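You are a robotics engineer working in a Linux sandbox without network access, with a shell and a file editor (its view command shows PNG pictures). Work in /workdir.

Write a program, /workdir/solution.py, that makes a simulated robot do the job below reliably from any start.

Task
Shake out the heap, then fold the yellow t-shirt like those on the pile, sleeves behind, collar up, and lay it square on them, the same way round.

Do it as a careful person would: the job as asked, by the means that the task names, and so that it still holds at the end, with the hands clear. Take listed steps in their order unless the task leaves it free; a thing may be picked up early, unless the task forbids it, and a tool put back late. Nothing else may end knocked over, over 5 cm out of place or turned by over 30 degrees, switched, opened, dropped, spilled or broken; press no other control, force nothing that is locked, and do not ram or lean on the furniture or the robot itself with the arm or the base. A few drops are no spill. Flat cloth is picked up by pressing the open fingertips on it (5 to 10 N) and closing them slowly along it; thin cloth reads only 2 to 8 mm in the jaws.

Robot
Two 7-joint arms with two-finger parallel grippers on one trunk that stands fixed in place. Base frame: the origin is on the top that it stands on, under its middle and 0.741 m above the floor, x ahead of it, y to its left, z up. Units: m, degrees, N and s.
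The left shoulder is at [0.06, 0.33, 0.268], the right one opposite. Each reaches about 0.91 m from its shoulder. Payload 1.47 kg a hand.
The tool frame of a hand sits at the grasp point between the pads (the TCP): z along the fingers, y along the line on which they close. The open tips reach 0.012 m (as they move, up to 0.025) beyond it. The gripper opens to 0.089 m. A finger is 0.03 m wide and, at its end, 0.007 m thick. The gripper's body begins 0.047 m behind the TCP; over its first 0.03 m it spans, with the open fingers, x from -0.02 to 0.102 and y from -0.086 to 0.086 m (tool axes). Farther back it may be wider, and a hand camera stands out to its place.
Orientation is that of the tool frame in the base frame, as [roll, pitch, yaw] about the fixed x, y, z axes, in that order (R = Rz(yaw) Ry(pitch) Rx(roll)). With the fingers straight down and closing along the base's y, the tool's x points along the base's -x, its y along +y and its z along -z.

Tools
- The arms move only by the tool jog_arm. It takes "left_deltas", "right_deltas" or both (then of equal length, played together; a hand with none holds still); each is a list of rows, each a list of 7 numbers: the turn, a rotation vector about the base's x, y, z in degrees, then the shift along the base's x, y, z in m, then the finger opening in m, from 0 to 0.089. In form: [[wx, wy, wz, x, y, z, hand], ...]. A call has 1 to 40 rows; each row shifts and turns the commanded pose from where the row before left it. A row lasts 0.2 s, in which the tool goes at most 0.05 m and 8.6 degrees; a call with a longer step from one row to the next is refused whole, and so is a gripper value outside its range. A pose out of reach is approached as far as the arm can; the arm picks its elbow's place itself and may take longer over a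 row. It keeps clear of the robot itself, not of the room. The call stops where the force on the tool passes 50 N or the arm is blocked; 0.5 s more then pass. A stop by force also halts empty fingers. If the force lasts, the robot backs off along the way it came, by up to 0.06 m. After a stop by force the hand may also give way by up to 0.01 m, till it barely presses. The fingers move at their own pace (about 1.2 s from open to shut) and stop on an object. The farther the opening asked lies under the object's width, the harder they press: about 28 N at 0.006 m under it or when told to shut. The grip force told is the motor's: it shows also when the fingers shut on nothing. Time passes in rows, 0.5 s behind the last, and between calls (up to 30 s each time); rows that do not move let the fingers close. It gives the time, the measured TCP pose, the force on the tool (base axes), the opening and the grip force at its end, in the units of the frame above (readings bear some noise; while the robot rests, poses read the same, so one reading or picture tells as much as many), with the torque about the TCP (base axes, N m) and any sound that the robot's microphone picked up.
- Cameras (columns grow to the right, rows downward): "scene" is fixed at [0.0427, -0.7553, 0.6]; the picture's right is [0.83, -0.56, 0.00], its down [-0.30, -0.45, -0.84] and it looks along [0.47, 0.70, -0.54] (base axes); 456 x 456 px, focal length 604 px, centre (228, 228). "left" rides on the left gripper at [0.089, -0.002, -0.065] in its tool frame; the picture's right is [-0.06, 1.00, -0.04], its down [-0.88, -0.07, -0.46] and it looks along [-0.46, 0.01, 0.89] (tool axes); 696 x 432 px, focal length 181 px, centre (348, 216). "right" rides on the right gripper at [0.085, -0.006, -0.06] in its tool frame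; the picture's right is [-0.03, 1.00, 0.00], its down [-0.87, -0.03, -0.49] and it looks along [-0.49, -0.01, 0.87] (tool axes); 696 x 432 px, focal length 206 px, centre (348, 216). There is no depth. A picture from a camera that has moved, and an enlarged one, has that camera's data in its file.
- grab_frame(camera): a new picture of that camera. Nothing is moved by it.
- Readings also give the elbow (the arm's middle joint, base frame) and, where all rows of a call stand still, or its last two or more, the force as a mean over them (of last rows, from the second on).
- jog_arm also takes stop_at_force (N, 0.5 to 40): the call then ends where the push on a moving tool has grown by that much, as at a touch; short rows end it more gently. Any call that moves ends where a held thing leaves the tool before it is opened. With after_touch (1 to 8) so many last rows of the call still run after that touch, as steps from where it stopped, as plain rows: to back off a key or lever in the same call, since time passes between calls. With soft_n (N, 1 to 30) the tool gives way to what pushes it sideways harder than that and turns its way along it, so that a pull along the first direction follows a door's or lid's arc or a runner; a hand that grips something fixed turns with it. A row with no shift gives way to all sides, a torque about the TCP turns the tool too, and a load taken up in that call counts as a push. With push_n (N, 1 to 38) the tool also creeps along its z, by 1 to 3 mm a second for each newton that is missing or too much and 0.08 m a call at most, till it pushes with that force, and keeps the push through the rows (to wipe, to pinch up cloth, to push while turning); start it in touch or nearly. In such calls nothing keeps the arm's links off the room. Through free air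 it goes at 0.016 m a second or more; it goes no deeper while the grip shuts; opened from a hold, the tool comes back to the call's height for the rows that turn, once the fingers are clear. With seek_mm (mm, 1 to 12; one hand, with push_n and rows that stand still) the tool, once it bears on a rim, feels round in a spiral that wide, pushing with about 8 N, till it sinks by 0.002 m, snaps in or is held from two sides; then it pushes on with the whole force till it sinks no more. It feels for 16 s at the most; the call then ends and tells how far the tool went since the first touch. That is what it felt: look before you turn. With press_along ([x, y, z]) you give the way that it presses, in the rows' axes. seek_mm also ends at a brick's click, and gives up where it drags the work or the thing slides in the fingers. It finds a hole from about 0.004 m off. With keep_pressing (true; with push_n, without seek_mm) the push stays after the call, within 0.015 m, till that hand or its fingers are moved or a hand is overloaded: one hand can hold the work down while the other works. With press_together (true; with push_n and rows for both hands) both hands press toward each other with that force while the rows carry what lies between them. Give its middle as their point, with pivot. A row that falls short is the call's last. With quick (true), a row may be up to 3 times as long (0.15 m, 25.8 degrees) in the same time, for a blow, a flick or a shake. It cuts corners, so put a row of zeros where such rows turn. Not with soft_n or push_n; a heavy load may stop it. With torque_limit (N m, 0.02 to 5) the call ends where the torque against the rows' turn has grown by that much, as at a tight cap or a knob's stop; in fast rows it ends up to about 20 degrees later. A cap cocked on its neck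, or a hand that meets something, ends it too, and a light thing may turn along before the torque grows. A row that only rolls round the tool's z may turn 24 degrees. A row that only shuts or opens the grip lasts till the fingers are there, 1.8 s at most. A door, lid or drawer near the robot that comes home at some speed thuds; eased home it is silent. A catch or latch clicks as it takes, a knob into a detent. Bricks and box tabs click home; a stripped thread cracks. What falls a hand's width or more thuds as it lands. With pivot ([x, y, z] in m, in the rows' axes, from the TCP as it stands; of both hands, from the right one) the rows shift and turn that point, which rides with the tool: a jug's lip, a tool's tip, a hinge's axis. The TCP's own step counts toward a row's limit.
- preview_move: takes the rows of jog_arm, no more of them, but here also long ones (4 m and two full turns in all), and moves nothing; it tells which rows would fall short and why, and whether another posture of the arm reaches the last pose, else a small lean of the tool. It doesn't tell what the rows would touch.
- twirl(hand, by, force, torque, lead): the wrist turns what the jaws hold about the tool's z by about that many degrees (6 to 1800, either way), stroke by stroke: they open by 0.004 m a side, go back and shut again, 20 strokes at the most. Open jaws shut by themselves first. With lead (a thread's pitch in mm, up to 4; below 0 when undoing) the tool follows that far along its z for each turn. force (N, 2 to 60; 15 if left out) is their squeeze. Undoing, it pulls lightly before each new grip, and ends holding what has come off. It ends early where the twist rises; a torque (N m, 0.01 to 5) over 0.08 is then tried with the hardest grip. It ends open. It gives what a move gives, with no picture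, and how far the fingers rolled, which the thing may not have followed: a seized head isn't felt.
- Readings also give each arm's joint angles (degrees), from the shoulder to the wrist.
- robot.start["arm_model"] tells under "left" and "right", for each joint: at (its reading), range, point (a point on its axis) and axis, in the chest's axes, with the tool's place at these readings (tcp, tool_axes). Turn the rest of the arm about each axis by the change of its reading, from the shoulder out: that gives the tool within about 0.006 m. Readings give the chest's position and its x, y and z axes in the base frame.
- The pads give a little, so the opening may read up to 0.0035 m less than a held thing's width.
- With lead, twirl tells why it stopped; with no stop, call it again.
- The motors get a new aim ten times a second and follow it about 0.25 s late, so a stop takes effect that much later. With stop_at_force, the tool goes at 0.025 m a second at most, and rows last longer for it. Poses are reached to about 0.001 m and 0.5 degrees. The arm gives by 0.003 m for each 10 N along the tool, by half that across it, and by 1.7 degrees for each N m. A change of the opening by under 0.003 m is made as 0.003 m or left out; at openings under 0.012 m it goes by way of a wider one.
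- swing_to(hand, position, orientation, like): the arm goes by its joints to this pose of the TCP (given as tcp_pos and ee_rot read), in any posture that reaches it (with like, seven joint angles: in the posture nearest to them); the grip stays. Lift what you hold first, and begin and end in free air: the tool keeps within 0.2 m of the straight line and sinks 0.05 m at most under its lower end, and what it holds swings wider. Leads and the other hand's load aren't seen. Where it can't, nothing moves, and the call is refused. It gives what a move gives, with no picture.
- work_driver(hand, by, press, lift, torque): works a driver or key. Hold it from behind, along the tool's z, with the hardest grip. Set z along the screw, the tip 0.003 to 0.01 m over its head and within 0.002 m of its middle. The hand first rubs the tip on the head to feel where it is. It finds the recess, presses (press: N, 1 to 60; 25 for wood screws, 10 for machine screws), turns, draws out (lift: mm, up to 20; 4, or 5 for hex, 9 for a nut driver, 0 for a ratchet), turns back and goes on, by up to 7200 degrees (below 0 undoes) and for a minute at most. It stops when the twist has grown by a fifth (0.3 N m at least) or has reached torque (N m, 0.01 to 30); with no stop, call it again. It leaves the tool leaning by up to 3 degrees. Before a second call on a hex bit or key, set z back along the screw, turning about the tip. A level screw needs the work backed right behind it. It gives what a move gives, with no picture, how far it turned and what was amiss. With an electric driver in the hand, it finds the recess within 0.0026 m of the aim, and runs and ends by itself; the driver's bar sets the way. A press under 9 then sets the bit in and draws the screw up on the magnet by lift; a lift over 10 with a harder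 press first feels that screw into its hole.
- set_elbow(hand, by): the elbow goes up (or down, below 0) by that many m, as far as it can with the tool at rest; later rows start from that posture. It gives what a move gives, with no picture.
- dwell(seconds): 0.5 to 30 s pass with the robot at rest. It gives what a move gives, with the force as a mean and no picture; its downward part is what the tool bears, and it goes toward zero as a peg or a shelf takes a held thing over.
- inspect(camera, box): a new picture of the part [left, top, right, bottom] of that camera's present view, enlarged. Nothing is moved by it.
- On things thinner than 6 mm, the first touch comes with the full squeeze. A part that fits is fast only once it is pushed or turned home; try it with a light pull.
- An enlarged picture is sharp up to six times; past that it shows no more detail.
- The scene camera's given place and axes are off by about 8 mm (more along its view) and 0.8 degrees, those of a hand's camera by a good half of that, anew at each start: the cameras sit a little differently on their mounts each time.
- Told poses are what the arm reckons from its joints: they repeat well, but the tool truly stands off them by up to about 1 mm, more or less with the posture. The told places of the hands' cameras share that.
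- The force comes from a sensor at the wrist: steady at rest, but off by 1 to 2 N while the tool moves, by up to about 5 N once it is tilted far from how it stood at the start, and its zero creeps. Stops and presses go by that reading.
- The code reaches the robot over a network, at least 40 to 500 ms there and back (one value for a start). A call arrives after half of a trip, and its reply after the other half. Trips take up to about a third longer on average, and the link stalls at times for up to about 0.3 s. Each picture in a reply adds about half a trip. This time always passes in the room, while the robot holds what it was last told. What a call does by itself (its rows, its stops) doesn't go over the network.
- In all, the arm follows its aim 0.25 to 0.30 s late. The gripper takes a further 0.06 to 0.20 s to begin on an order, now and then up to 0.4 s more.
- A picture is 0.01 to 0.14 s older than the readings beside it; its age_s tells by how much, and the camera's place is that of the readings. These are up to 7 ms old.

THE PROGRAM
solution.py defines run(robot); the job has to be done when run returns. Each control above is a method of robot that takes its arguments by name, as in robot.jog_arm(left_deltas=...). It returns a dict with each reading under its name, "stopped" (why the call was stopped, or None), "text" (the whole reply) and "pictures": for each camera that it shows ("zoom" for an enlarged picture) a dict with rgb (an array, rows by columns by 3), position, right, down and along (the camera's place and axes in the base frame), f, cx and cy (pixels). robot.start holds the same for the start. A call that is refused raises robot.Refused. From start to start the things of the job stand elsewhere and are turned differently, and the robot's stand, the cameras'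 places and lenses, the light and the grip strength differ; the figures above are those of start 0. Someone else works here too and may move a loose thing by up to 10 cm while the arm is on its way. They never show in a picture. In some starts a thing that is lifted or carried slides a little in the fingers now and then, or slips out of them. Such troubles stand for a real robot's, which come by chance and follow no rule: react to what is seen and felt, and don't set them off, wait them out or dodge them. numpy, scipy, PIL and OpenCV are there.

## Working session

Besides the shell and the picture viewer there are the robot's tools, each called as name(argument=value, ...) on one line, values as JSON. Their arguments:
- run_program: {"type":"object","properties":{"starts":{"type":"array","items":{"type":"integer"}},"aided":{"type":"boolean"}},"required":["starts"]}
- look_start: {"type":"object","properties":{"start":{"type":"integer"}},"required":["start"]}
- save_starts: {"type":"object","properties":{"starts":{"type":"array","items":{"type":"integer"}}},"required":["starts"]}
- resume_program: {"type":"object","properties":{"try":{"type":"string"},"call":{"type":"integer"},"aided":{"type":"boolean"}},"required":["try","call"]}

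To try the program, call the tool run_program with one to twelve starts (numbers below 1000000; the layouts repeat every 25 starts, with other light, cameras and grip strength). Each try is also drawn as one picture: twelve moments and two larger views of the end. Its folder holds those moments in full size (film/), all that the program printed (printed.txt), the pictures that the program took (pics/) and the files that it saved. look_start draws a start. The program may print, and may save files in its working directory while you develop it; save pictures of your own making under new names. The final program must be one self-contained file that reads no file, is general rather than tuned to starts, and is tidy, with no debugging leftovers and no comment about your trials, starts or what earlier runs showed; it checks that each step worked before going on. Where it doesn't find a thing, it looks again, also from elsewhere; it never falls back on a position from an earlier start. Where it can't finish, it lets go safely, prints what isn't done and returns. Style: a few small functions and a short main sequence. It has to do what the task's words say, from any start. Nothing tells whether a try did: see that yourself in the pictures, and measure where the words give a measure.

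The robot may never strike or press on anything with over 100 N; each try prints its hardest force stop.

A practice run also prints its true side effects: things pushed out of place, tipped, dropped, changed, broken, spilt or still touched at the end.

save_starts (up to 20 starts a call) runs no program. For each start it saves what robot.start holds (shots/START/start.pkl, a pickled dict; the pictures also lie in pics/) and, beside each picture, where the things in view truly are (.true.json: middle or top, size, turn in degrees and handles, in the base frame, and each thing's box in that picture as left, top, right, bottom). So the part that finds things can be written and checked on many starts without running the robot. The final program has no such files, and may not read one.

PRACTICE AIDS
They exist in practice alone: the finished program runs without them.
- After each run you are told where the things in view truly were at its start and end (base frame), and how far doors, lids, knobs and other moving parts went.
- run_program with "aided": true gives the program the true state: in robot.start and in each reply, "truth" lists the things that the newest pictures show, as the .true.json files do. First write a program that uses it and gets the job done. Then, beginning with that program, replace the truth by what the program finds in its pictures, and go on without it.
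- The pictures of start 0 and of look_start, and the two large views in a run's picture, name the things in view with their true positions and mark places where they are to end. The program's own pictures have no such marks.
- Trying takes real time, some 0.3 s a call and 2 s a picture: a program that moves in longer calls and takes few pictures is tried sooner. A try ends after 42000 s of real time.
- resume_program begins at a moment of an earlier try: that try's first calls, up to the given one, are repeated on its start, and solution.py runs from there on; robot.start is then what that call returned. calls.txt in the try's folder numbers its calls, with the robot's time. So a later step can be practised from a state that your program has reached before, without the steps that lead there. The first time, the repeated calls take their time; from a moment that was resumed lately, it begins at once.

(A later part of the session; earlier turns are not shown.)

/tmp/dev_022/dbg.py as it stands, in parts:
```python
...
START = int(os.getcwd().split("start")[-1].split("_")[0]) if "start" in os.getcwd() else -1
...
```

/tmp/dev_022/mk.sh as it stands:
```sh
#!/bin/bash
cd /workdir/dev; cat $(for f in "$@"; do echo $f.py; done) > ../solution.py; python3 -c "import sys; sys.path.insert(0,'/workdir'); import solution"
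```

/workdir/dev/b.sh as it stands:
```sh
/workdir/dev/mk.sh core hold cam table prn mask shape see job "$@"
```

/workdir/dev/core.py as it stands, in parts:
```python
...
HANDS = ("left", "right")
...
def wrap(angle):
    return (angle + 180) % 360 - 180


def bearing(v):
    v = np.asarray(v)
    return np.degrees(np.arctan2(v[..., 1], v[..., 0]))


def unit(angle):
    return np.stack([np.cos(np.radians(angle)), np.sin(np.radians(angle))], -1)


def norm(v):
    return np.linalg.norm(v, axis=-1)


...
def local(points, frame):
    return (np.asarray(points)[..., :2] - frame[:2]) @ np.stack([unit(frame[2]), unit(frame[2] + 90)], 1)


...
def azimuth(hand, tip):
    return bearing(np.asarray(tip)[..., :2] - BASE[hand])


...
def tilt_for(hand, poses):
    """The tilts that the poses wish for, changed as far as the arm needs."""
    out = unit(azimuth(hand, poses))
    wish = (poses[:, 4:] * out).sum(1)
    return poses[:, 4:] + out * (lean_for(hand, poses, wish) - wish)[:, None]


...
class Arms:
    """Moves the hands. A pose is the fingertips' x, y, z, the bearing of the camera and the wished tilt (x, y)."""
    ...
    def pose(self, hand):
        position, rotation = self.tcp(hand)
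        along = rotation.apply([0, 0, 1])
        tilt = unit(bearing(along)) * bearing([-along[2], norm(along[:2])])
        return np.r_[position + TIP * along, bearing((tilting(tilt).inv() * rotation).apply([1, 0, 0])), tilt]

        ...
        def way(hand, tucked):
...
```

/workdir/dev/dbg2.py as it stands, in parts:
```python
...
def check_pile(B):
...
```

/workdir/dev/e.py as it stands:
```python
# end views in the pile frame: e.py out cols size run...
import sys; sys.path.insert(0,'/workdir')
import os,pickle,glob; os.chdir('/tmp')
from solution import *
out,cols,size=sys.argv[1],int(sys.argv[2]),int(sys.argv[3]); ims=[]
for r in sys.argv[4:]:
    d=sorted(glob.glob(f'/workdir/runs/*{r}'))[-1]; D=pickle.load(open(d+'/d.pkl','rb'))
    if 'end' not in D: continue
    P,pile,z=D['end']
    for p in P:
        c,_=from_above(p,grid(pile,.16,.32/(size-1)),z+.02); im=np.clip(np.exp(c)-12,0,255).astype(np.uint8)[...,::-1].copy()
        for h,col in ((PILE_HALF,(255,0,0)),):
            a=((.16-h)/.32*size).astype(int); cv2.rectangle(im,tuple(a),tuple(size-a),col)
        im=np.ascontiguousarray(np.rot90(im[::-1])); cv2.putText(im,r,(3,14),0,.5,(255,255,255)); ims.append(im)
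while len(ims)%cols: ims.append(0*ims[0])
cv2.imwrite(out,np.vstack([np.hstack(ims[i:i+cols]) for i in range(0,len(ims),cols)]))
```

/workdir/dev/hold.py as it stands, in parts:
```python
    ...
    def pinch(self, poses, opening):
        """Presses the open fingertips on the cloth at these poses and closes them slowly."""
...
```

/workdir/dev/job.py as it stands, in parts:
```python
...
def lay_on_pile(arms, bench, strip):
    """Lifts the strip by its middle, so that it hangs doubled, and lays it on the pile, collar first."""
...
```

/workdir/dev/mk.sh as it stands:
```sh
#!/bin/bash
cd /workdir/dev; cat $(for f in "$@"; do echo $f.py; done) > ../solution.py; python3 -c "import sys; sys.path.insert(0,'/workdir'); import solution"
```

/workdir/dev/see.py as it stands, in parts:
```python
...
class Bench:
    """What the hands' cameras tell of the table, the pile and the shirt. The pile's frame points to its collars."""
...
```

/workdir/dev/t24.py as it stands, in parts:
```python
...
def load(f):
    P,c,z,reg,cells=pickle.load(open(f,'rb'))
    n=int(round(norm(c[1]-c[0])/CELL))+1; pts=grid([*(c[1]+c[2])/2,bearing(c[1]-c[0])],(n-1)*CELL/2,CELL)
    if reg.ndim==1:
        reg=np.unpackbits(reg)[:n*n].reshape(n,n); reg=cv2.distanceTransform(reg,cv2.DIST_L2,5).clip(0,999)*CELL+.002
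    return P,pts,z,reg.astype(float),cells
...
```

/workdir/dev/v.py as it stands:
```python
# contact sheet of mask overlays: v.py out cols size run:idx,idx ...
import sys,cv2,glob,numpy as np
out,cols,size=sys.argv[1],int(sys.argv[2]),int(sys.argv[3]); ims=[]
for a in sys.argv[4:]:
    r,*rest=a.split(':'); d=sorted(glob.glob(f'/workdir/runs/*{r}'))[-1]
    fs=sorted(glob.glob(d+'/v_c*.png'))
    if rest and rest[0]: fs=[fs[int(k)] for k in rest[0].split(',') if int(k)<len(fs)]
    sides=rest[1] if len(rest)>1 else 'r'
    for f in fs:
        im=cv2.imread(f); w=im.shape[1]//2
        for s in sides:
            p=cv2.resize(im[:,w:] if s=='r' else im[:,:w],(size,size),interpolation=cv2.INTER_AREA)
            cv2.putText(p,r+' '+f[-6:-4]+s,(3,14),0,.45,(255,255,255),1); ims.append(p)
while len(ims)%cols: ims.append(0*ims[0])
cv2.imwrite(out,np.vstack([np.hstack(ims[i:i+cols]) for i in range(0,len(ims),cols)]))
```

View /tmp/a.png

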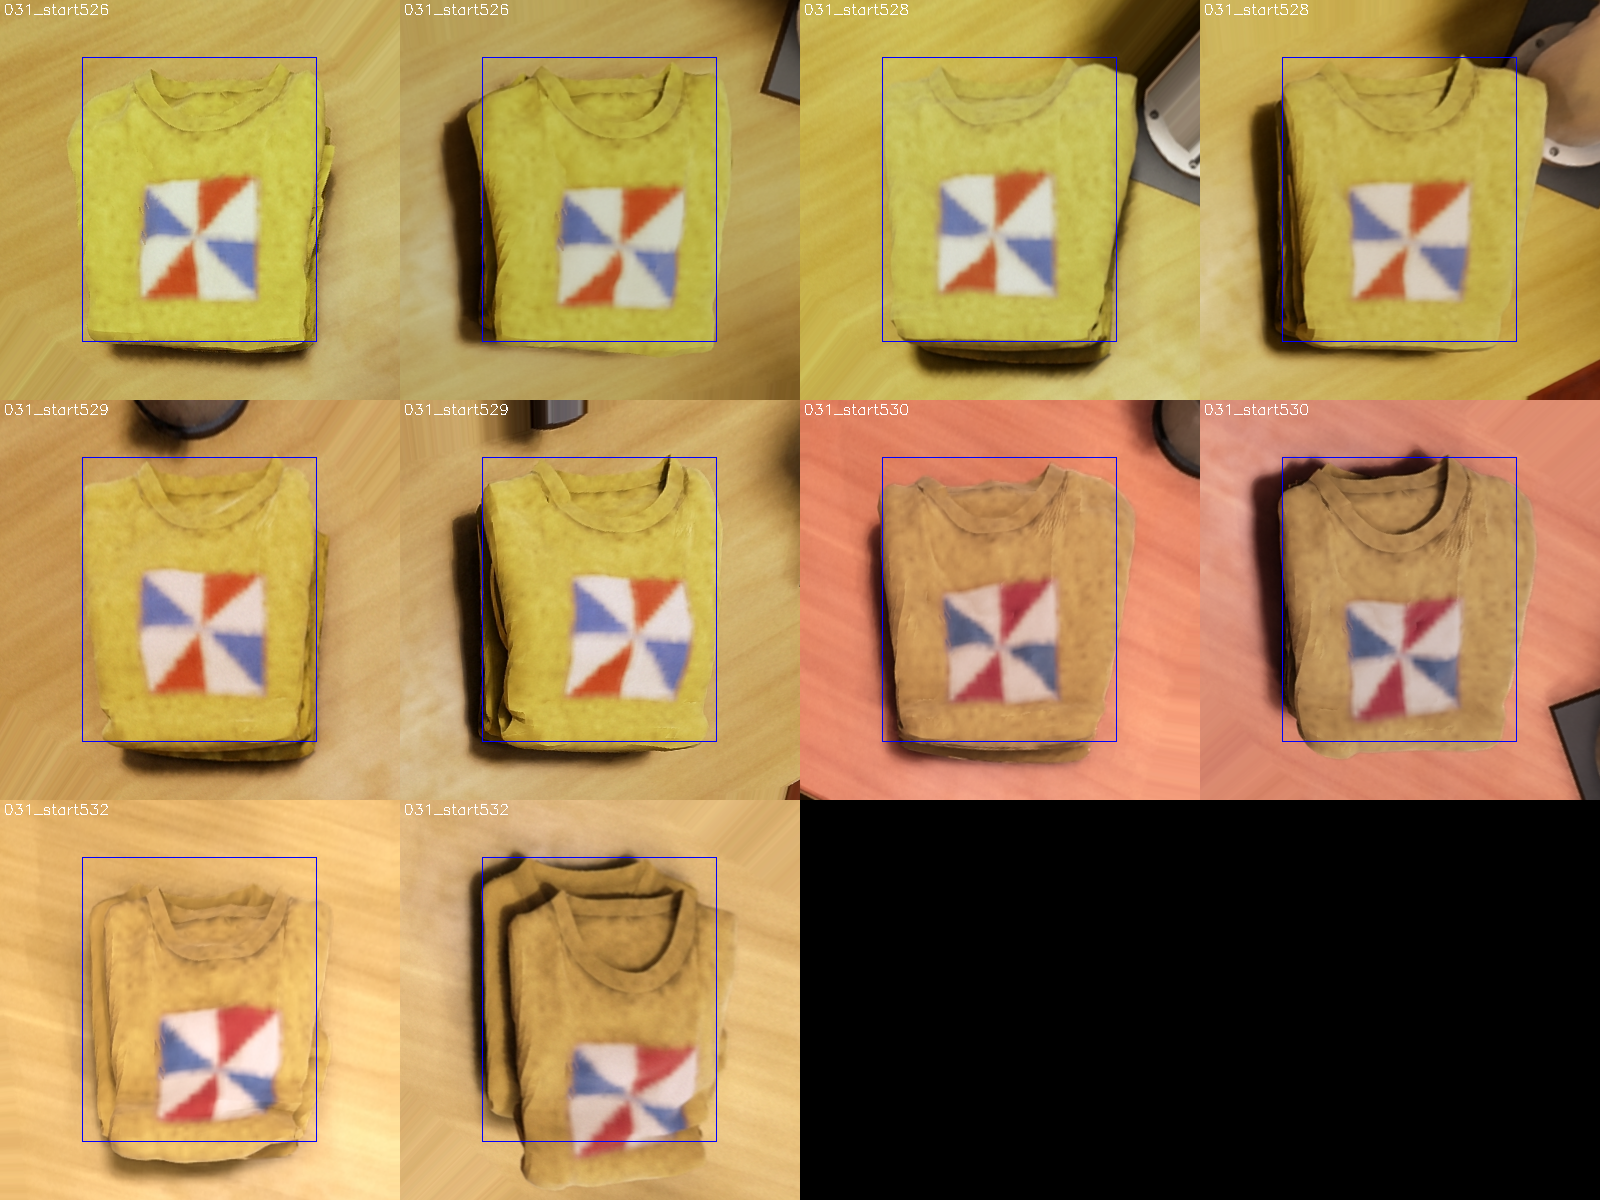

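```bash
cd /workdir; for s in 526 527 528 529 530 532; do echo == $s; grep -B4 '## pinch 0.07' runs/031_start$s/log.txt | grep -v '^--' | cut -c1-330 | grep 'push_n\|##'; grep '## centred' runs/031_start$s/log.txt | sed -n 2p; done; grep '##' runs/031_start526/log.txt | grep -v 'find_print\|mount\| c[0-9][0-9] \|shirt \[' | cut -c1-200
```

```text
== 526
jog 3 {'push_n': 7} 25s t=236.2 ('l', [0.467, -0.142, -0.002, -137.491, -7.379, -6.898], [0.3, 0.1, 1.8], 0.07, [50, 44, -6, 87, 19, 49, -103]) ('r', [0.371, -0.231, 0.0, -137.391, 7.219, 6.775], [0.2, -0.3, 0.3], 0.0704, [-43, -4, 67, 163, 41, 11, 121])
jog 4 {'push_n': 7} 33s t=237.9 ('l', [0.466, -0.143, -0.009, -137.491, -7.379, -6.898], [0.3, 0.3, 1.5], 0.07, [50, 45, -5, 87, 19, 48, -103]) ('r', [0.372, -0.23, -0.008, -137.3, 7.202, 6.646], [0.2, -0.4, 0.5], 0.0704, [-47, 0, 68, 164, 28, 6, 130])
jog 6 {'push_n': 7} 43s t=240.1 ('l', [0.467, -0.144, -0.011, -137.491, -7.305, -6.83], [-0.2, 1.6, 6.2], 0.0704, [50, 45, -5, 87, 19, 48, -103]) ('r', [0.374, -0.228, -0.01, -137.309, 7.344, 6.64], [1.1, 0.1, 4.3], 0.0691, [-46, 2, 66, 164, 21, 5, 136])
jog 13 {'push_n': 7} 85s t=243.6 ('l', [0.468, -0.144, -0.004, -137.857, -7.008, -7.01], [-0.2, 0.5, 6.9], 0.0072, [50, 45, -5, 87, 18, 49, -103]) ('r', [0.374, -0.229, -0.004, -137.4, 7.435, 6.836], [-1.0, -0.8, 9.5], 0.0076, [-48, -1, 70, 164, 33, 8, 126])
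## pinch 0.07 [0.0072, 0.0076] [-0.004, -0.004]
## centred [0.561, -0.341, 132.409] [[0.083, 0.088, 0.082, 0.08, 0.085], [-0.089, -0.082, -0.082, -0.083, -0.084]]
== 527
jog 3 {'push_n': 7} 14s t=159.4 ('l', [0.379, -0.055, 0.007, -97.983, -1.151, -9.634], [0.0, -0.4, 0.3], 0.0699, [48, 21, 0, 128, 16, 25, -64]) ('r', [0.36, -0.185, 0.008, -98.1, 1.395, 9.801], [0.3, -0.1, 0.1], 0.0699, [-24, -3, 50, 160, 33, 19, 92])
jog 4 {'push_n': 7} 26s t=160.9 ('l', [0.379, -0.058, -0.002, -97.983, -1.137, -9.534], [-0.4, 1.0, 5.2], 0.0705, [48, 22, 0, 127, 17, 24, -64]) ('r', [0.36, -0.184, -0.002, -98.2, 1.412, 9.799], [0.0, 0.1, -0.1], 0.0699, [-24, 0, 50, 160, 29, 16, 95])
jog 6 {'push_n': 7} 36s t=162.7 ('l', [0.379, -0.058, -0.002, -97.983, -1.137, -9.534], [-0.7, 1.5, 7.2], 0.0709, [48, 22, 0, 127, 17, 24, -64]) ('r', [0.361, -0.183, -0.003, -98.2, 1.398, 9.7], [-0.3, -1.0, 6.1], 0.0705, [-24, 1, 50, 160, 28, 15, 96])
jog 13 {'push_n': 7} 64s t=166.0 ('l', [0.38, -0.058, 0.004, -98.158, -0.886, -9.672], [0.0, -1.2, 6.0], 0.0044, [48, 21, 0, 127, 16, 24, -63]) ('r', [0.362, -0.184, 0.003, -98.2, 1.441, 9.997], [-4.4, -3.0, 21.1], 0.0047, [-24, -1, 50, 159, 31, 17, 93])
## pinch 0.07 [0.0044, 0.0047] [0.004, 0.003]
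jog 3 {'push_n': 7} 21s t=174.1 ('l', [0.376, -0.06, 0.01, -97.926, -1.673, -9.864], [-0.5, 5.4, -0.5], 0.0705, [46, 21, 2, 127, 15, 25, -62]) ('r', [0.363, -0.178, 0.007, -98.081, 1.351, 10.919], [0.8, -5.7, 1.6], 0.0695, [-24, -1, 50, 159, 34, 18, 92])
jog 4 {'push_n': 7} 23s t=175.6 ('l', [0.376, -0.061, 0.003, -97.809, -1.552, -10.587], [0.4, 6.9, 0.5], 0.0705, [45, 22, 3, 127, 16, 24, -63]) ('r', [0.363, -0.177, 0.001, -98.081, 1.365, 11.018], [-0.2, -7.2, 1.3], 0.0699, [-25, 0, 51, 159, 32, 16, 93])
jog 6 {'push_n': 7} 38s t=177.4 ('l', [0.378, -0.063, -0.001, -97.89, -1.467, -11.306], [-0.7, 9.5, 5.2], 0.0709, [44, 22, 4, 127, 17, 22, -64]) ('r', [0.364, -0.177, -0.002, -98.171, 1.299, 11.128], [-1.5, -10.3, 6.4], 0.0709, [-25, 1, 51, 159, 30, 15, 94])
jog 13 {'push_n': 7} 78s t=180.7 ('l', [0.378, -0.063, 0.006, -97.69, -1.414, -11.212], [-0.6, 7.6, 5.4], 0.0061, [44, 21, 4, 128, 17, 23, -64]) ('r', [0.364, -0.177, 0.004, -97.79, 1.393, 10.912], [0.5, -7.8, 6.1], 0.0051, [-24, 0, 50, 159, 32, 17, 92])
## pinch 0.07 [0.0061, 0.0051] [0.006, 0.004]
## centred [0.577, -0.15, 171.976] [[0.081, 0.075, 0.076, 0.077, 0.079], [-0.074, -0.079, -0.081, -0.081, -0.073]]
== 528
jog 3 {'push_n': 7} 13s t=176.1 ('l', [0.502, -0.027, 0.007, -127.9, -6.143, -7.891], [-0.3, 0.0, 0.4], 0.0699, [39, 34, -4, 103, 18, 43, -105]) ('r', [0.423, -0.132, 0.008, -127.809, 6.27, 7.919], [0.0, 0.1, -0.1], 0.0697, [-11, 10, 36, 149, -6, 13, 158])
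jog 4 {'push_n': 7} 23s t=177.6 ('l', [0.502, -0.03, -0.003, -127.891, -6.064, -7.953], [-1.6, 1.1, 4.5], 0.0705, [39, 35, -4, 103, 18, 42, -105]) ('r', [0.423, -0.13, -0.002, -127.818, 6.349, 7.857], [-0.4, -0.5, 2.7], 0.0699, [-8, 12, 32, 149, -10, 11, 161])
jog 6 {'push_n': 7} 35s t=179.5 ('l', [0.502, -0.03, -0.003, -127.891, -6.002, -7.874], [-1.6, 1.2, 7.1], 0.0707, [39, 35, -4, 103, 18, 42, -105]) ('r', [0.424, -0.13, -0.002, -127.709, 6.195, 7.851], [-1.6, -1.1, 6.8], 0.0705, [-8, 12, 32, 148, -10, 11, 161])
jog 13 {'push_n': 7} 68s t=182.8 ('l', [0.503, -0.03, 0.003, -127.765, -5.75, -8.069], [-0.7, 0.3, 7.4], 0.0067, [39, 35, -3, 103, 18, 42, -105]) ('r', [0.425, -0.13, 0.004, -127.809, 6.392, 8.077], [0.3, 0.1, 6.1], 0.0076, [-9, 11, 34, 149, -8, 12, 159])
## pinch 0.07 [0.0067, 0.0076] [0.003, 0.004]
## centred [0.628, -0.209, 142.041] [[0.083, 0.081, 0.081, 0.078, 0.084], [-0.079, -0.083, -0.084, -0.081, -0.08]]
== 529
jog 3 {'push_n': 7} 17s t=159.6 ('l', [0.428, -0.191, -0.002, -142.491, -7.872, -6.167], [0.2, 0.3, 0.4], 0.0696, [49, 47, 3, 83, 9, 50, -97]) ('r', [0.323, -0.27, 0.001, -142.6, 7.865, 6.013], [0.2, 0.3, 0.3], 0.07, [-16, -14, 40, 173, 55, 13, 113])
jog 4 {'push_n': 7} 25s t=161.0 ('l', [0.427, -0.193, -0.01, -142.483, -7.811, -6.247], [0.0, 1.7, 6.7], 0.0704, [49, 48, 3, 83, 9, 49, -97]) ('r', [0.324, -0.269, -0.007, -142.6, 7.865, 6.013], [0.3, 0.1, 0.8], 0.07, [-15, -9, 40, 172, 57, 10, 111])
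jog 6 {'push_n': 7} 34s t=162.8 ('l', [0.427, -0.193, -0.01, -142.491, -7.872, -6.167], [-0.1, 1.7, 6.9], 0.0704, [49, 48, 3, 83, 9, 49, -97]) ('r', [0.325, -0.269, -0.009, -142.791, 7.905, 6.126], [0.1, 0.2, 4.9], 0.0704, [-15, -8, 40, 172, 58, 9, 110])
jog 13 {'push_n': 7} 75s t=166.0 ('l', [0.427, -0.193, -0.004, -142.383, -7.721, -6.2], [0.0, 0.1, 6.6], 0.0068, [49, 47, 3, 82, 9, 50, -97]) ('r', [0.326, -0.269, -0.003, -142.418, 8.283, 6.125], [0.4, 1.7, 7.7], 0.0076, [-15, -11, 40, 172, 57, 11, 111])
## pinch 0.07 [0.0068, 0.0076] [-0.004, -0.003]
## centred [0.504, -0.397, 127.494] [[0.075, 0.076, 0.076, 0.075, 0.08], [-0.073, -0.075, -0.075, -0.078, -0.078]]
== 530
jog 4 {'push_n': 7} 25s t=170.5 ('l', [0.493, -0.134, -0.008, -137.191, -7.416, -7.004], [-1.0, 1.8, 6.7], 0.071, [41, 47, 3, 83, 10, 50, -100]) ('r', [0.397, -0.221, -0.006, -137.117, 7.389, 6.592], [-0.1, 0.3, 0.3], 0.0694, [-40, 6, 54, 160, -2, 7, 152])
jog 6 {'push_n': 7} 38s t=172.4 ('l', [0.493, -0.135, -0.008, -137.191, -7.342, -6.936], [-0.6, 1.5, 7.0], 0.071, [41, 47, 3, 83, 10, 50, -100]) ('r', [0.4, -0.219, -0.008, -137.226, 7.469, 6.505], [0.2, -0.1, 3.7], 0.0698, [-37, 7, 50, 160, -5, 6, 155])
jog 10 {'push_n': 7} 50s t=175.1 ('l', [0.494, -0.135, -0.008, -137.191, -7.416, -7.004], [-1.2, 1.0, 6.9], 0.0706, [41, 47, 3, 83, 10, 50, -100]) ('r', [0.4, -0.219, -0.009, -137.117, 7.462, 6.66], [-0.1, 0.7, 5.7], 0.0698, [-37, 7, 50, 160, -5, 6, 155])
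jog 13 {'push_n': 7} 87s t=179.0 ('l', [0.494, -0.135, -0.002, -137.465, -7.101, -7.052], [-1.1, 0.0, 6.1], 0.0066, [41, 46, 3, 83, 9, 50, -100]) ('r', [0.4, -0.22, -0.002, -137.1, 7.325, 6.807], [-1.5, 0.6, 9.2], 0.0074, [-43, 5, 58, 160, 2, 8, 149])
## pinch 0.07 [0.0066, 0.0074] [-0.002, -0.002]
## centred [0.587, -0.331, 132.618] [[0.074, 0.077, 0.082, 0.082, 0.085], [-0.074, -0.079, -0.082, -0.084, -0.083]]
== 532
jog 3 {'push_n': 7} 21s t=182.2 ('l', [0.406, -0.183, -0.001, -92.726, -0.772, -9.975], [0.3, 0.4, -0.2], 0.0701, [52, 38, 1, 100, 9, 33, -46]) ('r', [0.401, -0.314, 0.001, -92.791, 0.388, 9.993], [0.0, -0.9, 0.5], 0.0701, [-11, 2, 11, 154, 23, 24, 70])
jog 4 {'push_n': 7} 27s t=183.7 ('l', [0.407, -0.185, -0.009, -92.718, -0.681, -10.179], [-0.9, 2.2, 5.8], 0.0704, [52, 40, 2, 99, 9, 32, -46]) ('r', [0.401, -0.311, -0.006, -92.791, 0.388, 9.993], [0.4, -0.9, 1.3], 0.0701, [-11, 4, 11, 154, 24, 22, 70])
jog 6 {'push_n': 7} 37s t=185.7 ('l', [0.407, -0.186, -0.009, -92.718, -0.681, -10.179], [0.2, 1.2, 5.7], 0.0704, [52, 40, 2, 99, 9, 32, -46]) ('r', [0.402, -0.311, -0.009, -92.791, 0.393, 10.093], [0.3, -0.7, 5.6], 0.0704, [-11, 5, 11, 154, 24, 22, 69])
jog 13 {'push_n': 7} 90s t=189.5 ('l', [0.406, -0.186, -0.003, -92.891, -0.411, -10.092], [-0.2, -0.7, 5.7], 0.0038, [52, 39, 2, 99, 9, 33, -45]) ('r', [0.403, -0.312, -0.003, -92.744, 0.973, 9.965], [0.0, -0.8, 6.7], 0.0067, [-11, 3, 11, 154, 24, 22, 69])
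## pinch 0.07 [0.0038, 0.0067] [-0.003, -0.003]
jog 3 {'push_n': 7} 18s t=197.4 ('l', [0.407, -0.19, 0.0, -92.965, -0.127, -10.107], [0.2, 0.3, 0.1], 0.0701, [52, 39, 2, 99, 7, 33, -44]) ('r', [0.401, -0.313, 0.001, -92.791, 0.398, 10.193], [0.7, -0.7, 0.1], 0.0694, [-10, 2, 10, 154, 24, 24, 70])
jog 4 {'push_n': 7} 27s t=199.0 ('l', [0.408, -0.192, -0.008, -93.073, -0.256, -10.301], [-0.7, 2.1, 5.3], 0.0704, [52, 40, 3, 98, 7, 33, -44]) ('r', [0.4, -0.312, -0.009, -92.782, 0.307, 10.397], [0.8, -1.1, 2.6], 0.0701, [-10, 4, 10, 154, 25, 22, 68])
jog 6 {'push_n': 7} 38s t=200.9 ('l', [0.408, -0.193, -0.008, -92.982, -0.349, -10.496], [-0.7, 2.4, 6.0], 0.0707, [51, 40, 3, 98, 7, 32, -44]) ('r', [0.401, -0.312, -0.009, -92.891, 0.431, 10.492], [-0.9, -2.8, 7.7], 0.0704, [-10, 4, 10, 154, 26, 22, 68])
jog 13 {'push_n': 7} 76s t=204.3 ('l', [0.408, -0.194, -0.002, -92.763, -0.116, -10.607], [-0.5, 0.6, 6.5], 0.0077, [52, 40, 3, 98, 7, 33, -44]) ('r', [0.402, -0.312, -0.003, -92.518, 0.659, 10.481], [0.7, -0.6, 6.4], 0.007, [-10, 3, 10, 154, 25, 23, 68])
## pinch 0.07 [0.0077, 0.007] [-0.002, -0.003]
## centred [0.614, -0.258, 177.106] [[0.08, 0.074, 0.072, 0.076, 0.081], [-0.082, -0.071, -0.072, -0.075, -0.078]]
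## find_hem None
## best_place <lambda> [0.439, -0.285, 105.0] -1 room [0.047, 0.095, 0.187, 0.182]
## pinch 0.04 [0.0068, 0.0052] [-0.005, -0.007]
## stretch 0.404
## find_hem [0.391, -0.025, 285.0] [[0.154, 0.156, 0.184], [-0.156, -0.159, -0.177]] [0.265, 0.269]
## best_place to_fold [0.554, -0.339, 135.0] -1 room [0.051, 0.141, 0.18, 0.182]
## pinch 0.032 [0.0059, 0.0023] [-0.007, -0.006]
## find_hem [0.559, -0.342, 133.0] [[0.157, 0.16, 0.159], [-0.161, -0.159, -0.156]] [0.415, 0.422]
## centred [0.56, -0.344, 132.68] [[0.157, 0.16, 0.16, 0.212, 0.163], [-0.16, -0.159, -0.155, -0.204, -0.17]]
## pinch 0.03 [0.0049, 0.0052] [-0.007, -0.006]
## pinch 0.03 [0.0049, 0.0043] [-0.005, -0.005]
## pinch 0.03 [0.0043, 0.004] [-0.007, -0.006]
## centred [0.561, -0.341, 132.409] [[0.083, 0.088, 0.082, 0.08, 0.085], [-0.089, -0.082, -0.082, -0.083, -0.084]]
## pinch 0.07 [0.0072, 0.0076] [-0.004, -0.004]
```

```bash
cd /workdir; for d in runs/025* runs/027* runs/029_start500 runs/029_start503; do echo == $d; grep -h "^jog 1[2-4] {'push_n" $d/log.txt | sed 's/\[[-0-9]*, [-0-9]*, [-0-9]*, [-0-9]*, [-0-9]*, [-0-9]*, [-0-9]*\]//g' | cut -c20-260; grep '## centred' $d/log.txt | sed -n 2p; done; grep -n "push_n" runs/031_start527/calls.txt | cut -c1-120 | sed -n 14,32p; ls runs/031_start527 runs/031_start527/film | head -70 | tr '\n' ' '
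```

```text
== runs/025_start244
} 36s t=180.0 ('l', [0.472, -0.102, 0.001, -120.588, -3.442, -6.213], [0.4, -0.4, 5.0], 0.0048, ) ('r', [0.402, -0.223, 0.0, -120.306, 3.669, 6.08], [-0.8, -0.9, 8.2], 0.0044, )
== runs/027_start300
} 160s t=175.8 ('l', [0.464, -0.093, 0.003, -129.575, -5.951, -7.666], [0.2, 0.3, 6.7], 0.0065, ) ('r', [0.381, -0.191, 0.004, -129.435, 6.721, 7.549], [-1.1, -0.1, 8.6], 0.0073, )
== runs/027_start328
} 147s t=177.5 ('l', [0.486, -0.043, 0.004, -126.655, -5.693, -8.478], [0.3, 0.1, 7.4], 0.0071, ) ('r', [0.41, -0.145, 0.005, -126.627, 6.264, 7.929], [1.5, 0.1, 5.9], 0.0071, )
== runs/027_start366
} 130s t=180.4 ('l', [0.474, -0.013, 0.003, -128.258, -5.617, -7.924], [0.7, 0.2, 7.8], 0.0047, ) ('r', [0.394, -0.112, 0.005, -128.036, 6.658, 7.869], [0.3, 0.3, 6.6], 0.0076, )
== runs/027_start394
} 191s t=184.8 ('l', [0.468, -0.11, 0.003, -120.819, -4.513, -9.302], [0.6, 0.3, 6.3], 0.0076, ) ('r', [0.401, -0.218, 0.002, -120.936, 5.583, 8.546], [-0.1, -0.6, 6.3], 0.0073, )
== runs/027_start402
} 134s t=188.0 ('l', [0.387, -0.092, 0.003, -98.173, -1.156, -10.139], [-0.1, -1.1, 6.1], 0.0065, ) ('r', [0.369, -0.217, 0.005, -98.245, 1.952, 10.024], [-0.1, -0.8, 6.8], 0.0077, )
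== runs/027_start431
} 148s t=189.2 ('l', [0.442, -0.123, -0.004, 90.436, 0.473, -10.197], [0.5, 1.1, 7.6], 0.0043, ) ('r', [0.441, -0.25, -0.001, 89.983, 0.201, 9.9], [0.3, -0.2, 7.6], 0.0079, )
== runs/029_start500
} 77s t=237.2 ('l', [0.47, -0.102, 0.004, -130.465, -6.189, -7.865], [0.1, -0.3, 7.2], 0.007, ) ('r', [0.386, -0.197, 0.004, -130.4, 6.676, 7.844], [-2.9, -1.3, 10.2], 0.0067, )
## centred [0.585, -0.285, 139.473] [[0.082, 0.08, 0.08, 0.078, 0.079], [-0.083, -0.082, -0.079, -0.079, -0.08]]
== runs/029_start503
} 74s t=220.8 ('l', [0.5, -0.033, 0.005, -129.055, -6.043, -8.232], [0.8, -0.7, 6.1], 0.0081, ) ('r', [0.42, -0.129, 0.004, -128.818, 6.673, 7.979], [0.1, 0.0, 6.7], 0.0075, )
## centred [0.622, -0.213, 140.859] [[0.085, 0.085, 0.086, 0.084, 0.083], [-0.087, -0.087, -0.084, -0.082, -0.079]]
runs/031_start527: c00.pkl c01.pkl c02.pkl c03.pkl c04.pkl c05.pkl c06.pkl c07.pkl c08.pkl c09.pkl c10.pkl c11.pkl c12.pkl c13.pkl c14.pkl c15.pkl c16.pkl calls.txt d.pkl film film.png log.txt pics printed.txt solution.py v_c00.png v_c01.png v_c02.png v_c03.png v_c04.png v_c05.png v_c06.png v_c07.png v_c08.png v_c09.png v_c10.png v_c11.png v_c12.png v_c13.png v_c14.png v_c15.png v_c16.png  runs/031_start527/film: 00_0s.png 01_22s.png 02_44s.png 03_70s.png 04_95s.png 05_118s.png 06_155s.png 07_186s.png 08_232s.png 09_294s.png 10_348s.png 11_420s.png 
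```

```bash
cd /workdir; grep -n '## c[0-9]\|## centred\|## pinch' runs/031_start527/log.txt | cut -c1-60 | head -24;  grep -n '## c[0-9]\|## centred\|## pinch' runs/031_start532/log.txt | cut -c1-60 | head -24
```

```text
19:## c00 0.036 0.102
23:## c01 0.031 0.377
24:## c02 0.031 0.116
33:## pinch 0.04 [0.0076, 0.004] [0.005, 0.007]
52:## c03 0.091 0.373
61:## pinch 0.032 [0.0047, 0.0021] [0.002, 0.002]
71:## c04 0.137 0.376
76:## centred [0.584, -0.151, 172.325] [[0.156, 0.159, 0.156
82:## pinch 0.03 [0.0036, 0.004] [0.003, 0.003]
88:## c05 0.099 0.35
94:## pinch 0.03 [0.0025, 0.0032] [0.004, 0.003]
100:## c06 0.066 0.38
102:## centred [0.577, -0.15, 171.976] [[0.081, 0.075, 0.076
109:## pinch 0.07 [0.0044, 0.0047] [0.004, 0.003]
117:## pinch 0.07 [0.0061, 0.0051] [0.006, 0.004]
124:## c07 0.055 0.35
125:## c08 0.055 0.191
134:## pinch 0.04 [0.004, 0.0036] [0.002, 0.002]
150:## c09 0.081 0.409
159:## pinch 0.04 [0.0044, 0.0036] [0.004, 0.008]
172:## c10 0.065 0.368
173:## c11 0.065 0.226
182:## pinch 0.04 [0.0047, 0.0044] [0.003, 0.004]
196:## c12 0.077 0.366
19:## c00 0.037 0.095
23:## c01 0.031 0.391
24:## c02 0.031 0.114
33:## pinch 0.04 [0.0061, 0.0045] [-0.001, -0.003]
52:## c03 0.084 0.367
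53:## c04 0.09 0.249
54:## c05 0.091 0.257
63:## pinch 0.032 [0.0045, 0.0026] [-0.004, -0.004]
73:## c06 0.123 0.382
74:## c07 0.134 0.3
79:## centred [0.614, -0.255, 177.718] [[0.154, 0.157, 0.159
85:## pinch 0.03 [0.0029, 0.0045] [-0.002, -0.003]
91:## c08 0.09 0.36
92:## c09 0.099 0.275
99:## pinch 0.03 [0.0035, 0.0038] [-0.004, -0.003]
105:## c10 0.063 0.389
106:## c11 0.064 0.283
108:## centred [0.614, -0.258, 177.106] [[0.08, 0.074, 0.072
115:## pinch 0.07 [0.0038, 0.0067] [-0.003, -0.003]
123:## pinch 0.07 [0.0077, 0.007] [-0.002, -0.003]
132:## c12 0.039 0.161
142:## pinch 0.032 [0.0058, 0.0] [0.039, 0.043]
150:## pinch 0.032 [0.0064, 0.0] [0.039, 0.043]
157:## c13 0.003 0.373
```

```bash
cd /workdir; python3 dev/v.py /tmp/a.png 4 450 031_start527:6,8:lr 031_start532:11:lr 031_start528:6,7,8,9,10,11:l; python3 - <<'E'
import cv2
im=cv2.imread('/tmp/a.png'); cv2.imwrite('/tmp/a.png',im[:900])
E
sed -n 105,135p runs/031_start527/calls.txt | cut -c1-100
```

```text
105 132.1 s inspect
106 132.3 s inspect
107 135.8 s jog_arm
108 136.7 s swing_to
109 139.7 s jog_arm
110 140.9 s jog_arm
111 142.6 s jog_arm
112 147.1 s jog_arm
113 149.2 s jog_arm
114 151.2 s jog_arm
115 151.4 s grab_frame
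116 151.6 s grab_frame
117 151.8 s inspect
118 151.9 s inspect
119 152.4 s inspect
120 152.6 s inspect
121 154.9 s jog_arm
122 156.3 s swing_to
123 158.2 s jog_arm
124 159.4 s jog_arm
125 160.9 s jog_arm
126 162.7 s jog_arm
127 166.0 s jog_arm
128 167.9 s jog_arm
129 170.0 s jog_arm
130 170.9 s swing_to
131 172.8 s jog_arm
132 174.1 s jog_arm
133 175.6 s jog_arm
134 177.4 s jog_arm
135 180.7 s jog_arm
```

View /tmp/a.png

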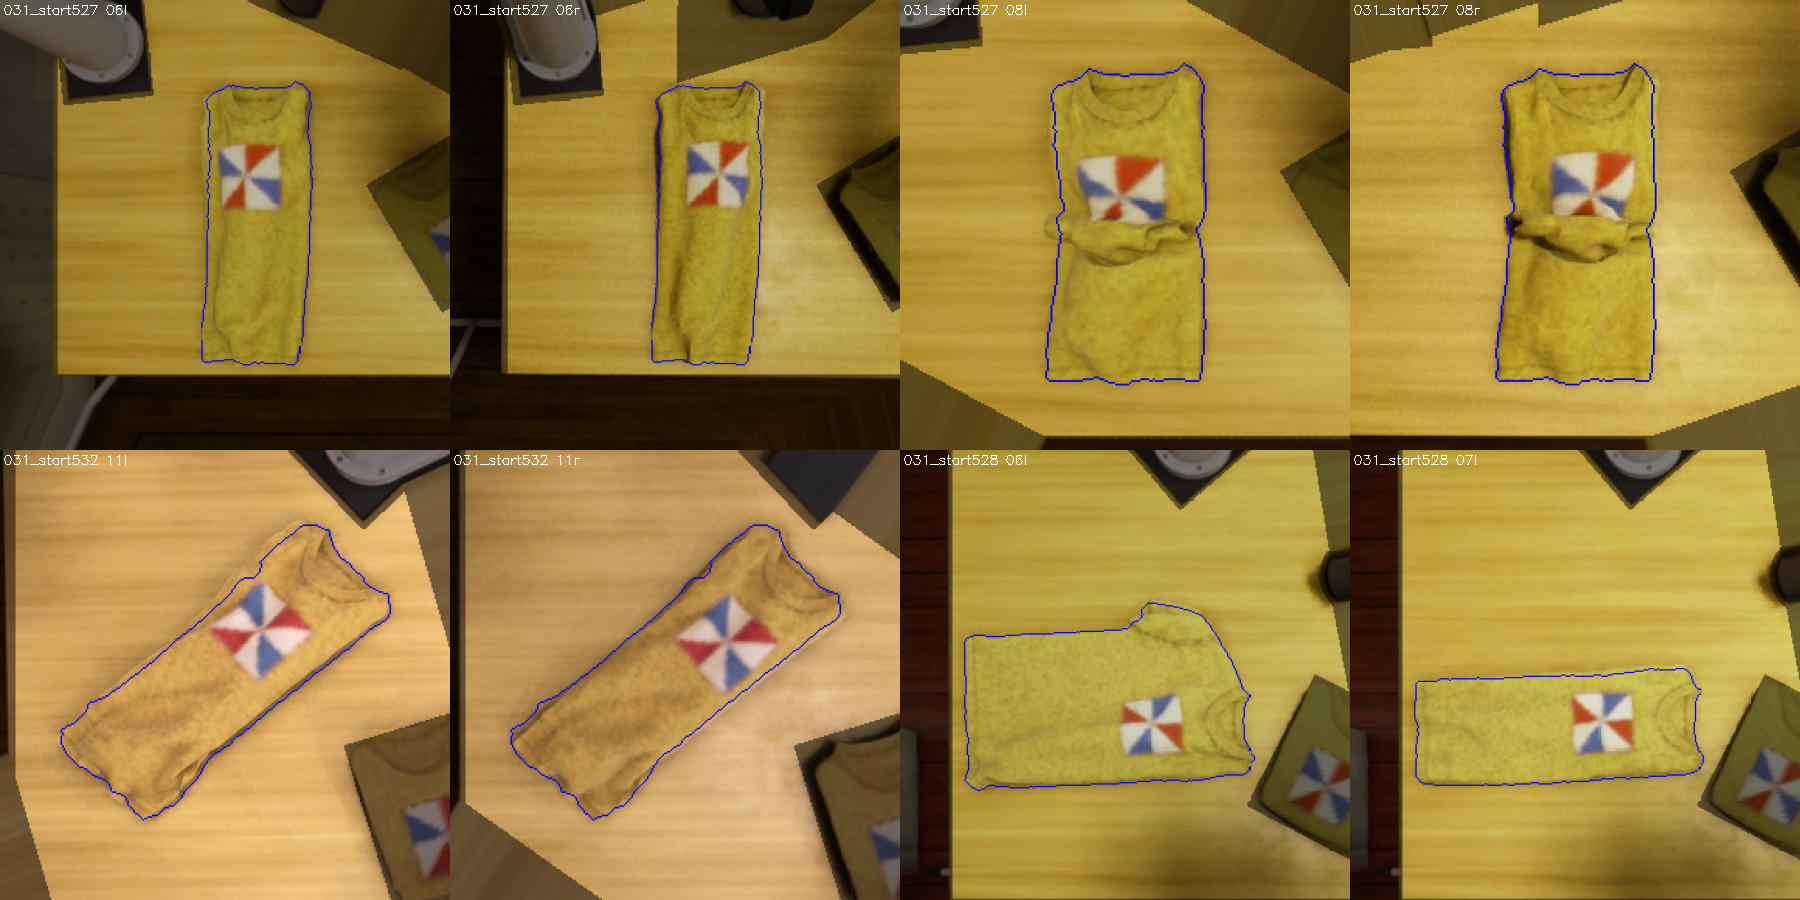

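```bash
cd /workdir; python3 - <<'E'
import json,glob
n=0
for f in sorted(glob.glob('shots/*/pics/*scene*.true.json'))[:12]:
    d=json.load(open(f))
    if n==0: print(json.dumps(d)[:1500])
    n+=1
    L=d if isinstance(d,list) else d.get('things',d)
    print(f.split('/')[1],[t.get('size') for t in L if 'folded' in str(t.get('name',t.get('what')))])
E
sed -n 118,140p runs/031_start532/calls.txt | cut -c1-100 | tr '\n' ';'
```

```text
{"time_s": 0.0, "things": [{"name": "yellow t-shirt", "centre": [0.414, -0.262, 0.031], "corners": [[0.368, -0.381, 0.007], [0.456, -0.362, 0.0], [0.43, -0.141, 0.002], [0.375, -0.156, 0.002]], "top_z": 0.11, "own_corners": [[0.353, -0.211, 0.0], [0.411, -0.255, 0.0], [0.382, -0.368, 0.0], [0.426, -0.169, 0.0]], "lies_open": 0.2, "neck": [0.459, -0.336, 0.004], "box": [180, 275, 322, 423]}, {"name": "folded t-shirt", "centre": [0.213, 0.15, 0.03], "size": [0.189, 0.229, 0.021], "yaw": 113.0, "tilt": 0, "foot_top_z": [0.02, 0.04], "box": [48, 210, 90, 248]}, {"name": "folded t-shirt", "centre": [0.212, 0.159, 0.009], "size": [0.189, 0.229, 0.021], "yaw": 110.0, "tilt": 0, "foot_top_z": [-0.004, 0.021], "box": [67, 236, 91, 256]}]}
0 [[0.189, 0.229, 0.021], [0.189, 0.229, 0.021]]
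1 [[0.189, 0.229, 0.021], [0.189, 0.229, 0.021]]
10 [[0.189, 0.229, 0.021], [0.189, 0.229, 0.021]]
11 [[0.189, 0.229, 0.021], [0.189, 0.229, 0.021]]
12 [[0.189, 0.229, 0.021], [0.189, 0.229, 0.021]]
13 [[0.189, 0.229, 0.021], [0.189, 0.229, 0.021]]
14 []
15 [[0.189, 0.229, 0.021], [0.189, 0.229, 0.021]]
16 [[0.189, 0.229, 0.021], [0.189, 0.229, 0.021]]
17 [[0.189, 0.229, 0.021], [0.189, 0.229, 0.021]]
18 [[0.189, 0.229, 0.021], [0.189, 0.229, 0.021]]
19 [[0.189, 0.229, 0.021], [0.189, 0.229, 0.021]]
118 158.9 s jog_arm;119 160.3 s jog_arm;120 161.8 s jog_arm;121 163.8 s jog_arm;122 168.4 s jog_arm;123 170.3 s jog_arm;124 173.6 s jog_arm;125 173.8 s grab_frame;126 174.0 s grab_frame;127 174.3 s inspect;128 174.6 s inspect;129 175.1 s inspect;130 175.4 s inspect;131 176.2 s inspect;132 176.5 s inspect;133 178.9 s jog_arm;134 180.8 s jog_arm;135 182.2 s jog_arm;136 183.7 s jog_arm;137 185.7 s jog_arm;138 189.5 s jog_arm;139 191.6 s jog_arm;140 194.2 s jog_arm;
```

```bash
cd /workdir
cat > dev/res.py <<'E'
def resumed(robot, run, idx):
    arms = Arms(robot); B = Bench.__new__(Bench)
    vars(B).update(pickle.load(open(f"/workdir/runs/{run}/d.pkl", "rb"))["bench"]); B.arms = arms
    return arms, B, pickle.load(open(f"/workdir/runs/{run}/c{idx:02d}.pkl", "rb"))[4].astype(float)
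def truth(B):
    T = B.arms.robot.grab_frame(camera="right").get("truth")
    if not T: return
    T = T["things"] if isinstance(T, dict) else T
    s = [t for t in T if "yellow" in t["name"]][0]
    print("true", *[(k, np.round(local(np.array(s[k]), B.pile), 3).tolist()) for k in ("centre", "corners", "own_corners", "neck")], s["top_z"])
def snap(arms, name):
    ims = [arms.robot.inspect(camera=h, box=[148, 110, 548, 360])["pictures"]["zoom"]["rgb"] for h in HANDS]
    cv2.imwrite(name + ".png", np.hstack(ims)[..., ::-1])
E
cat > dev/x6.py <<'E'
MIDDLE_SPAN, LEAN = 0.114, 16
def side_by_side(paths):
    line = bearing(paths["left"] - paths["right"])
    heading = min(line, line + 180, key=lambda h: max(np.abs(wrap(h - azimuth(*way))).max() for way in paths.items()))
    left = np.c_[paths["left"], heading, -LEAN * unit(line)]
    return {"left": left, "right": np.c_[paths["right"], heading, tilt_for("left", left) + 2 * LEAN * unit(line)]}
def grip(arms, ways, opening, inward, thickness=0.0008):
    poses = {hand: way[0] + [0, 0, 0.005, 0, 0, 0] for hand, way in ways.items()}
    arms.pinch(poses, opening)
    print([(arms.reading[h + "_width"], arms.reading[h + "_wrist_force"]) for h in HANDS], norm(arms.pose("left")[:2] - arms.pose("right")[:2]))
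    snap(arms, "pinch")
def run(robot):
    arms, B, cells = resumed(robot, *{527: ("031_start527", 6), 532: ("031_start532", 11)}[START])
    strip = np.array({527: [0.577, -0.15, 171.976], 532: [0.614, -0.258, 177.106]}[START])
    if START == 532: B.pile = np.array([0.323, 0.071, 243.474])
    lay_on_pile(arms, B, strip)
    try: check_pile(B)
    except Failed as e: print(e)
    truth(B)
E
dev/b.sh dbg dbg2 res x6
```

```text
(no output)
```

resume_program(try="031_start527", call=120, aided=true)

```text
start 527: the program ran to its end; ended at 189 s after 25 calls; force stops 0; side effects: none; picture: runs/032_start527/film.png
truly, at the start (base frame, m): yellow t-shirt middle [0.257, -0.275, 0.031], its own corners (two of the hem, then the upper outer ends) [[0.229, -0.201, 0.001], [0.258, -0.268, 0.001], [0.178, -0.352, 0.0], [0.314, -0.2, 0.0]], the middle of its top edge [0.261, -0.362, 0.005], 21% lying open; folded t-shirt middle [0.385, 0.188, 0.031], turned 115.0 degrees; folded t-shirt middle [0.384, 0.2, 0.009], turned 113.0 degrees
truly, at the end (base frame, m): yellow t-shirt middle [0.399, 0.206, 0.065], its own corners (two of the hem, then the upper outer ends) [[0.375, 0.145, 0.055], [0.311, 0.23, 0.044], [0.369, 0.158, 0.065], [0.345, 0.209, 0.081]], the middle of its top edge [0.295, 0.163, 0.043], 26% lying open
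[(0.0047, [-0.6, -0.1, 8.6]), (0.0051, [-0.1, 0.8, 7.1])] 0.10264792001593802
STOP t=180.5 None ['right hand out of reach, approached as far as the arm can: row 6 (row 6: the arm is stretched; short by 0.029 m and 0.0 degrees)']
end t=187 ([-0.001, -0.007], -3.2) [-0.122 -0.11 ] [0.106 0.096] pile [3.87000e-01 1.91000e-01 2.04759e+02] -0.0009 0.0368
true ('centre', [-0.017, -0.008]) ('corners', [[0.083, -0.092], [0.078, 0.081], [-0.101, 0.077], [-0.089, -0.091]]) ('own_corners', [[0.03, 0.037], [0.053, -0.067], [0.03, 0.023], [0.03, -0.034]]) ('neck', [0.095, -0.013]) 0.103
```

```bash
cd /workdir; python3 dev/e.py /tmp/b.png 2 500 032_start527; python3 - <<'E'
import cv2,numpy as np,glob
a=cv2.imread('runs/032_start527/pinch.png'); b=cv2.imread('/tmp/b.png'); print(a.shape)
f=cv2.imread(sorted(glob.glob('runs/032_start527/film/*'))[-1]); f=cv2.resize(f,(a.shape[1]-1000,500))
cv2.imwrite('/tmp/a.png',np.vstack([a,np.hstack([b,f])]))
E
grep -B5 '## pinch' runs/032_start527/log.txt | sed 's/\[[-0-9]*, [-0-9]*, [-0-9]*, [-0-9]*, [-0-9]*, [-0-9]*, [-0-9]*\]//g' | cut -c1-250
```

```text
(432, 1392, 3)
jog 6 {} 16s t=160.5 ('l', [0.375, -0.066, 0.016, -98.2, -2.282, -15.836], [0.0, -0.5, -0.1], 0.0699, ) ('r', [0.361, -0.177, 0.016, -97.928, 2.372, 15.622], [0.0, 0.0, 0.0], 0.0699, )
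jog 3 {'push_n': 7} 14s t=161.7 ('l', [0.375, -0.068, 0.006, -98.2, -2.282, -15.836], [-0.2, -0.5, 0.1], 0.0699, ) ('r', [0.362, -0.175, 0.008, -97.914, 2.272, 15.636], [0.2, 0.1, 0.1], 0.0699, )
jog 4 {'push_n': 7} 16s t=163.2 ('l', [0.377, -0.071, 0.0, -98.086, -2.168, -15.954], [-0.6, 1.2, 7.0], 0.0709, ) ('r', [0.362, -0.172, 0.0, -97.814, 2.245, 15.64], [-0.8, 0.7, 3.2], 0.0705, )
jog 6 {'push_n': 7} 22s t=165.1 ('l', [0.377, -0.071, 0.0, -98.086, -2.154, -15.855], [-0.7, 1.2, 7.0], 0.0709, ) ('r', [0.363, -0.172, -0.0, -97.814, 2.231, 15.541], [-1.1, 0.3, 7.8], 0.0709, )
jog 13 {'push_n': 7} 44s t=168.3 ('l', [0.377, -0.071, 0.006, -97.972, -2.054, -16.07], [-0.6, -0.1, 8.6], 0.0047, ) ('r', [0.363, -0.173, 0.006, -97.643, 2.444, 16.017], [-0.1, 0.8, 7.1], 0.0051, )
## pinch 0.07 [0.0047, 0.0051] [0.006, 0.006]
```

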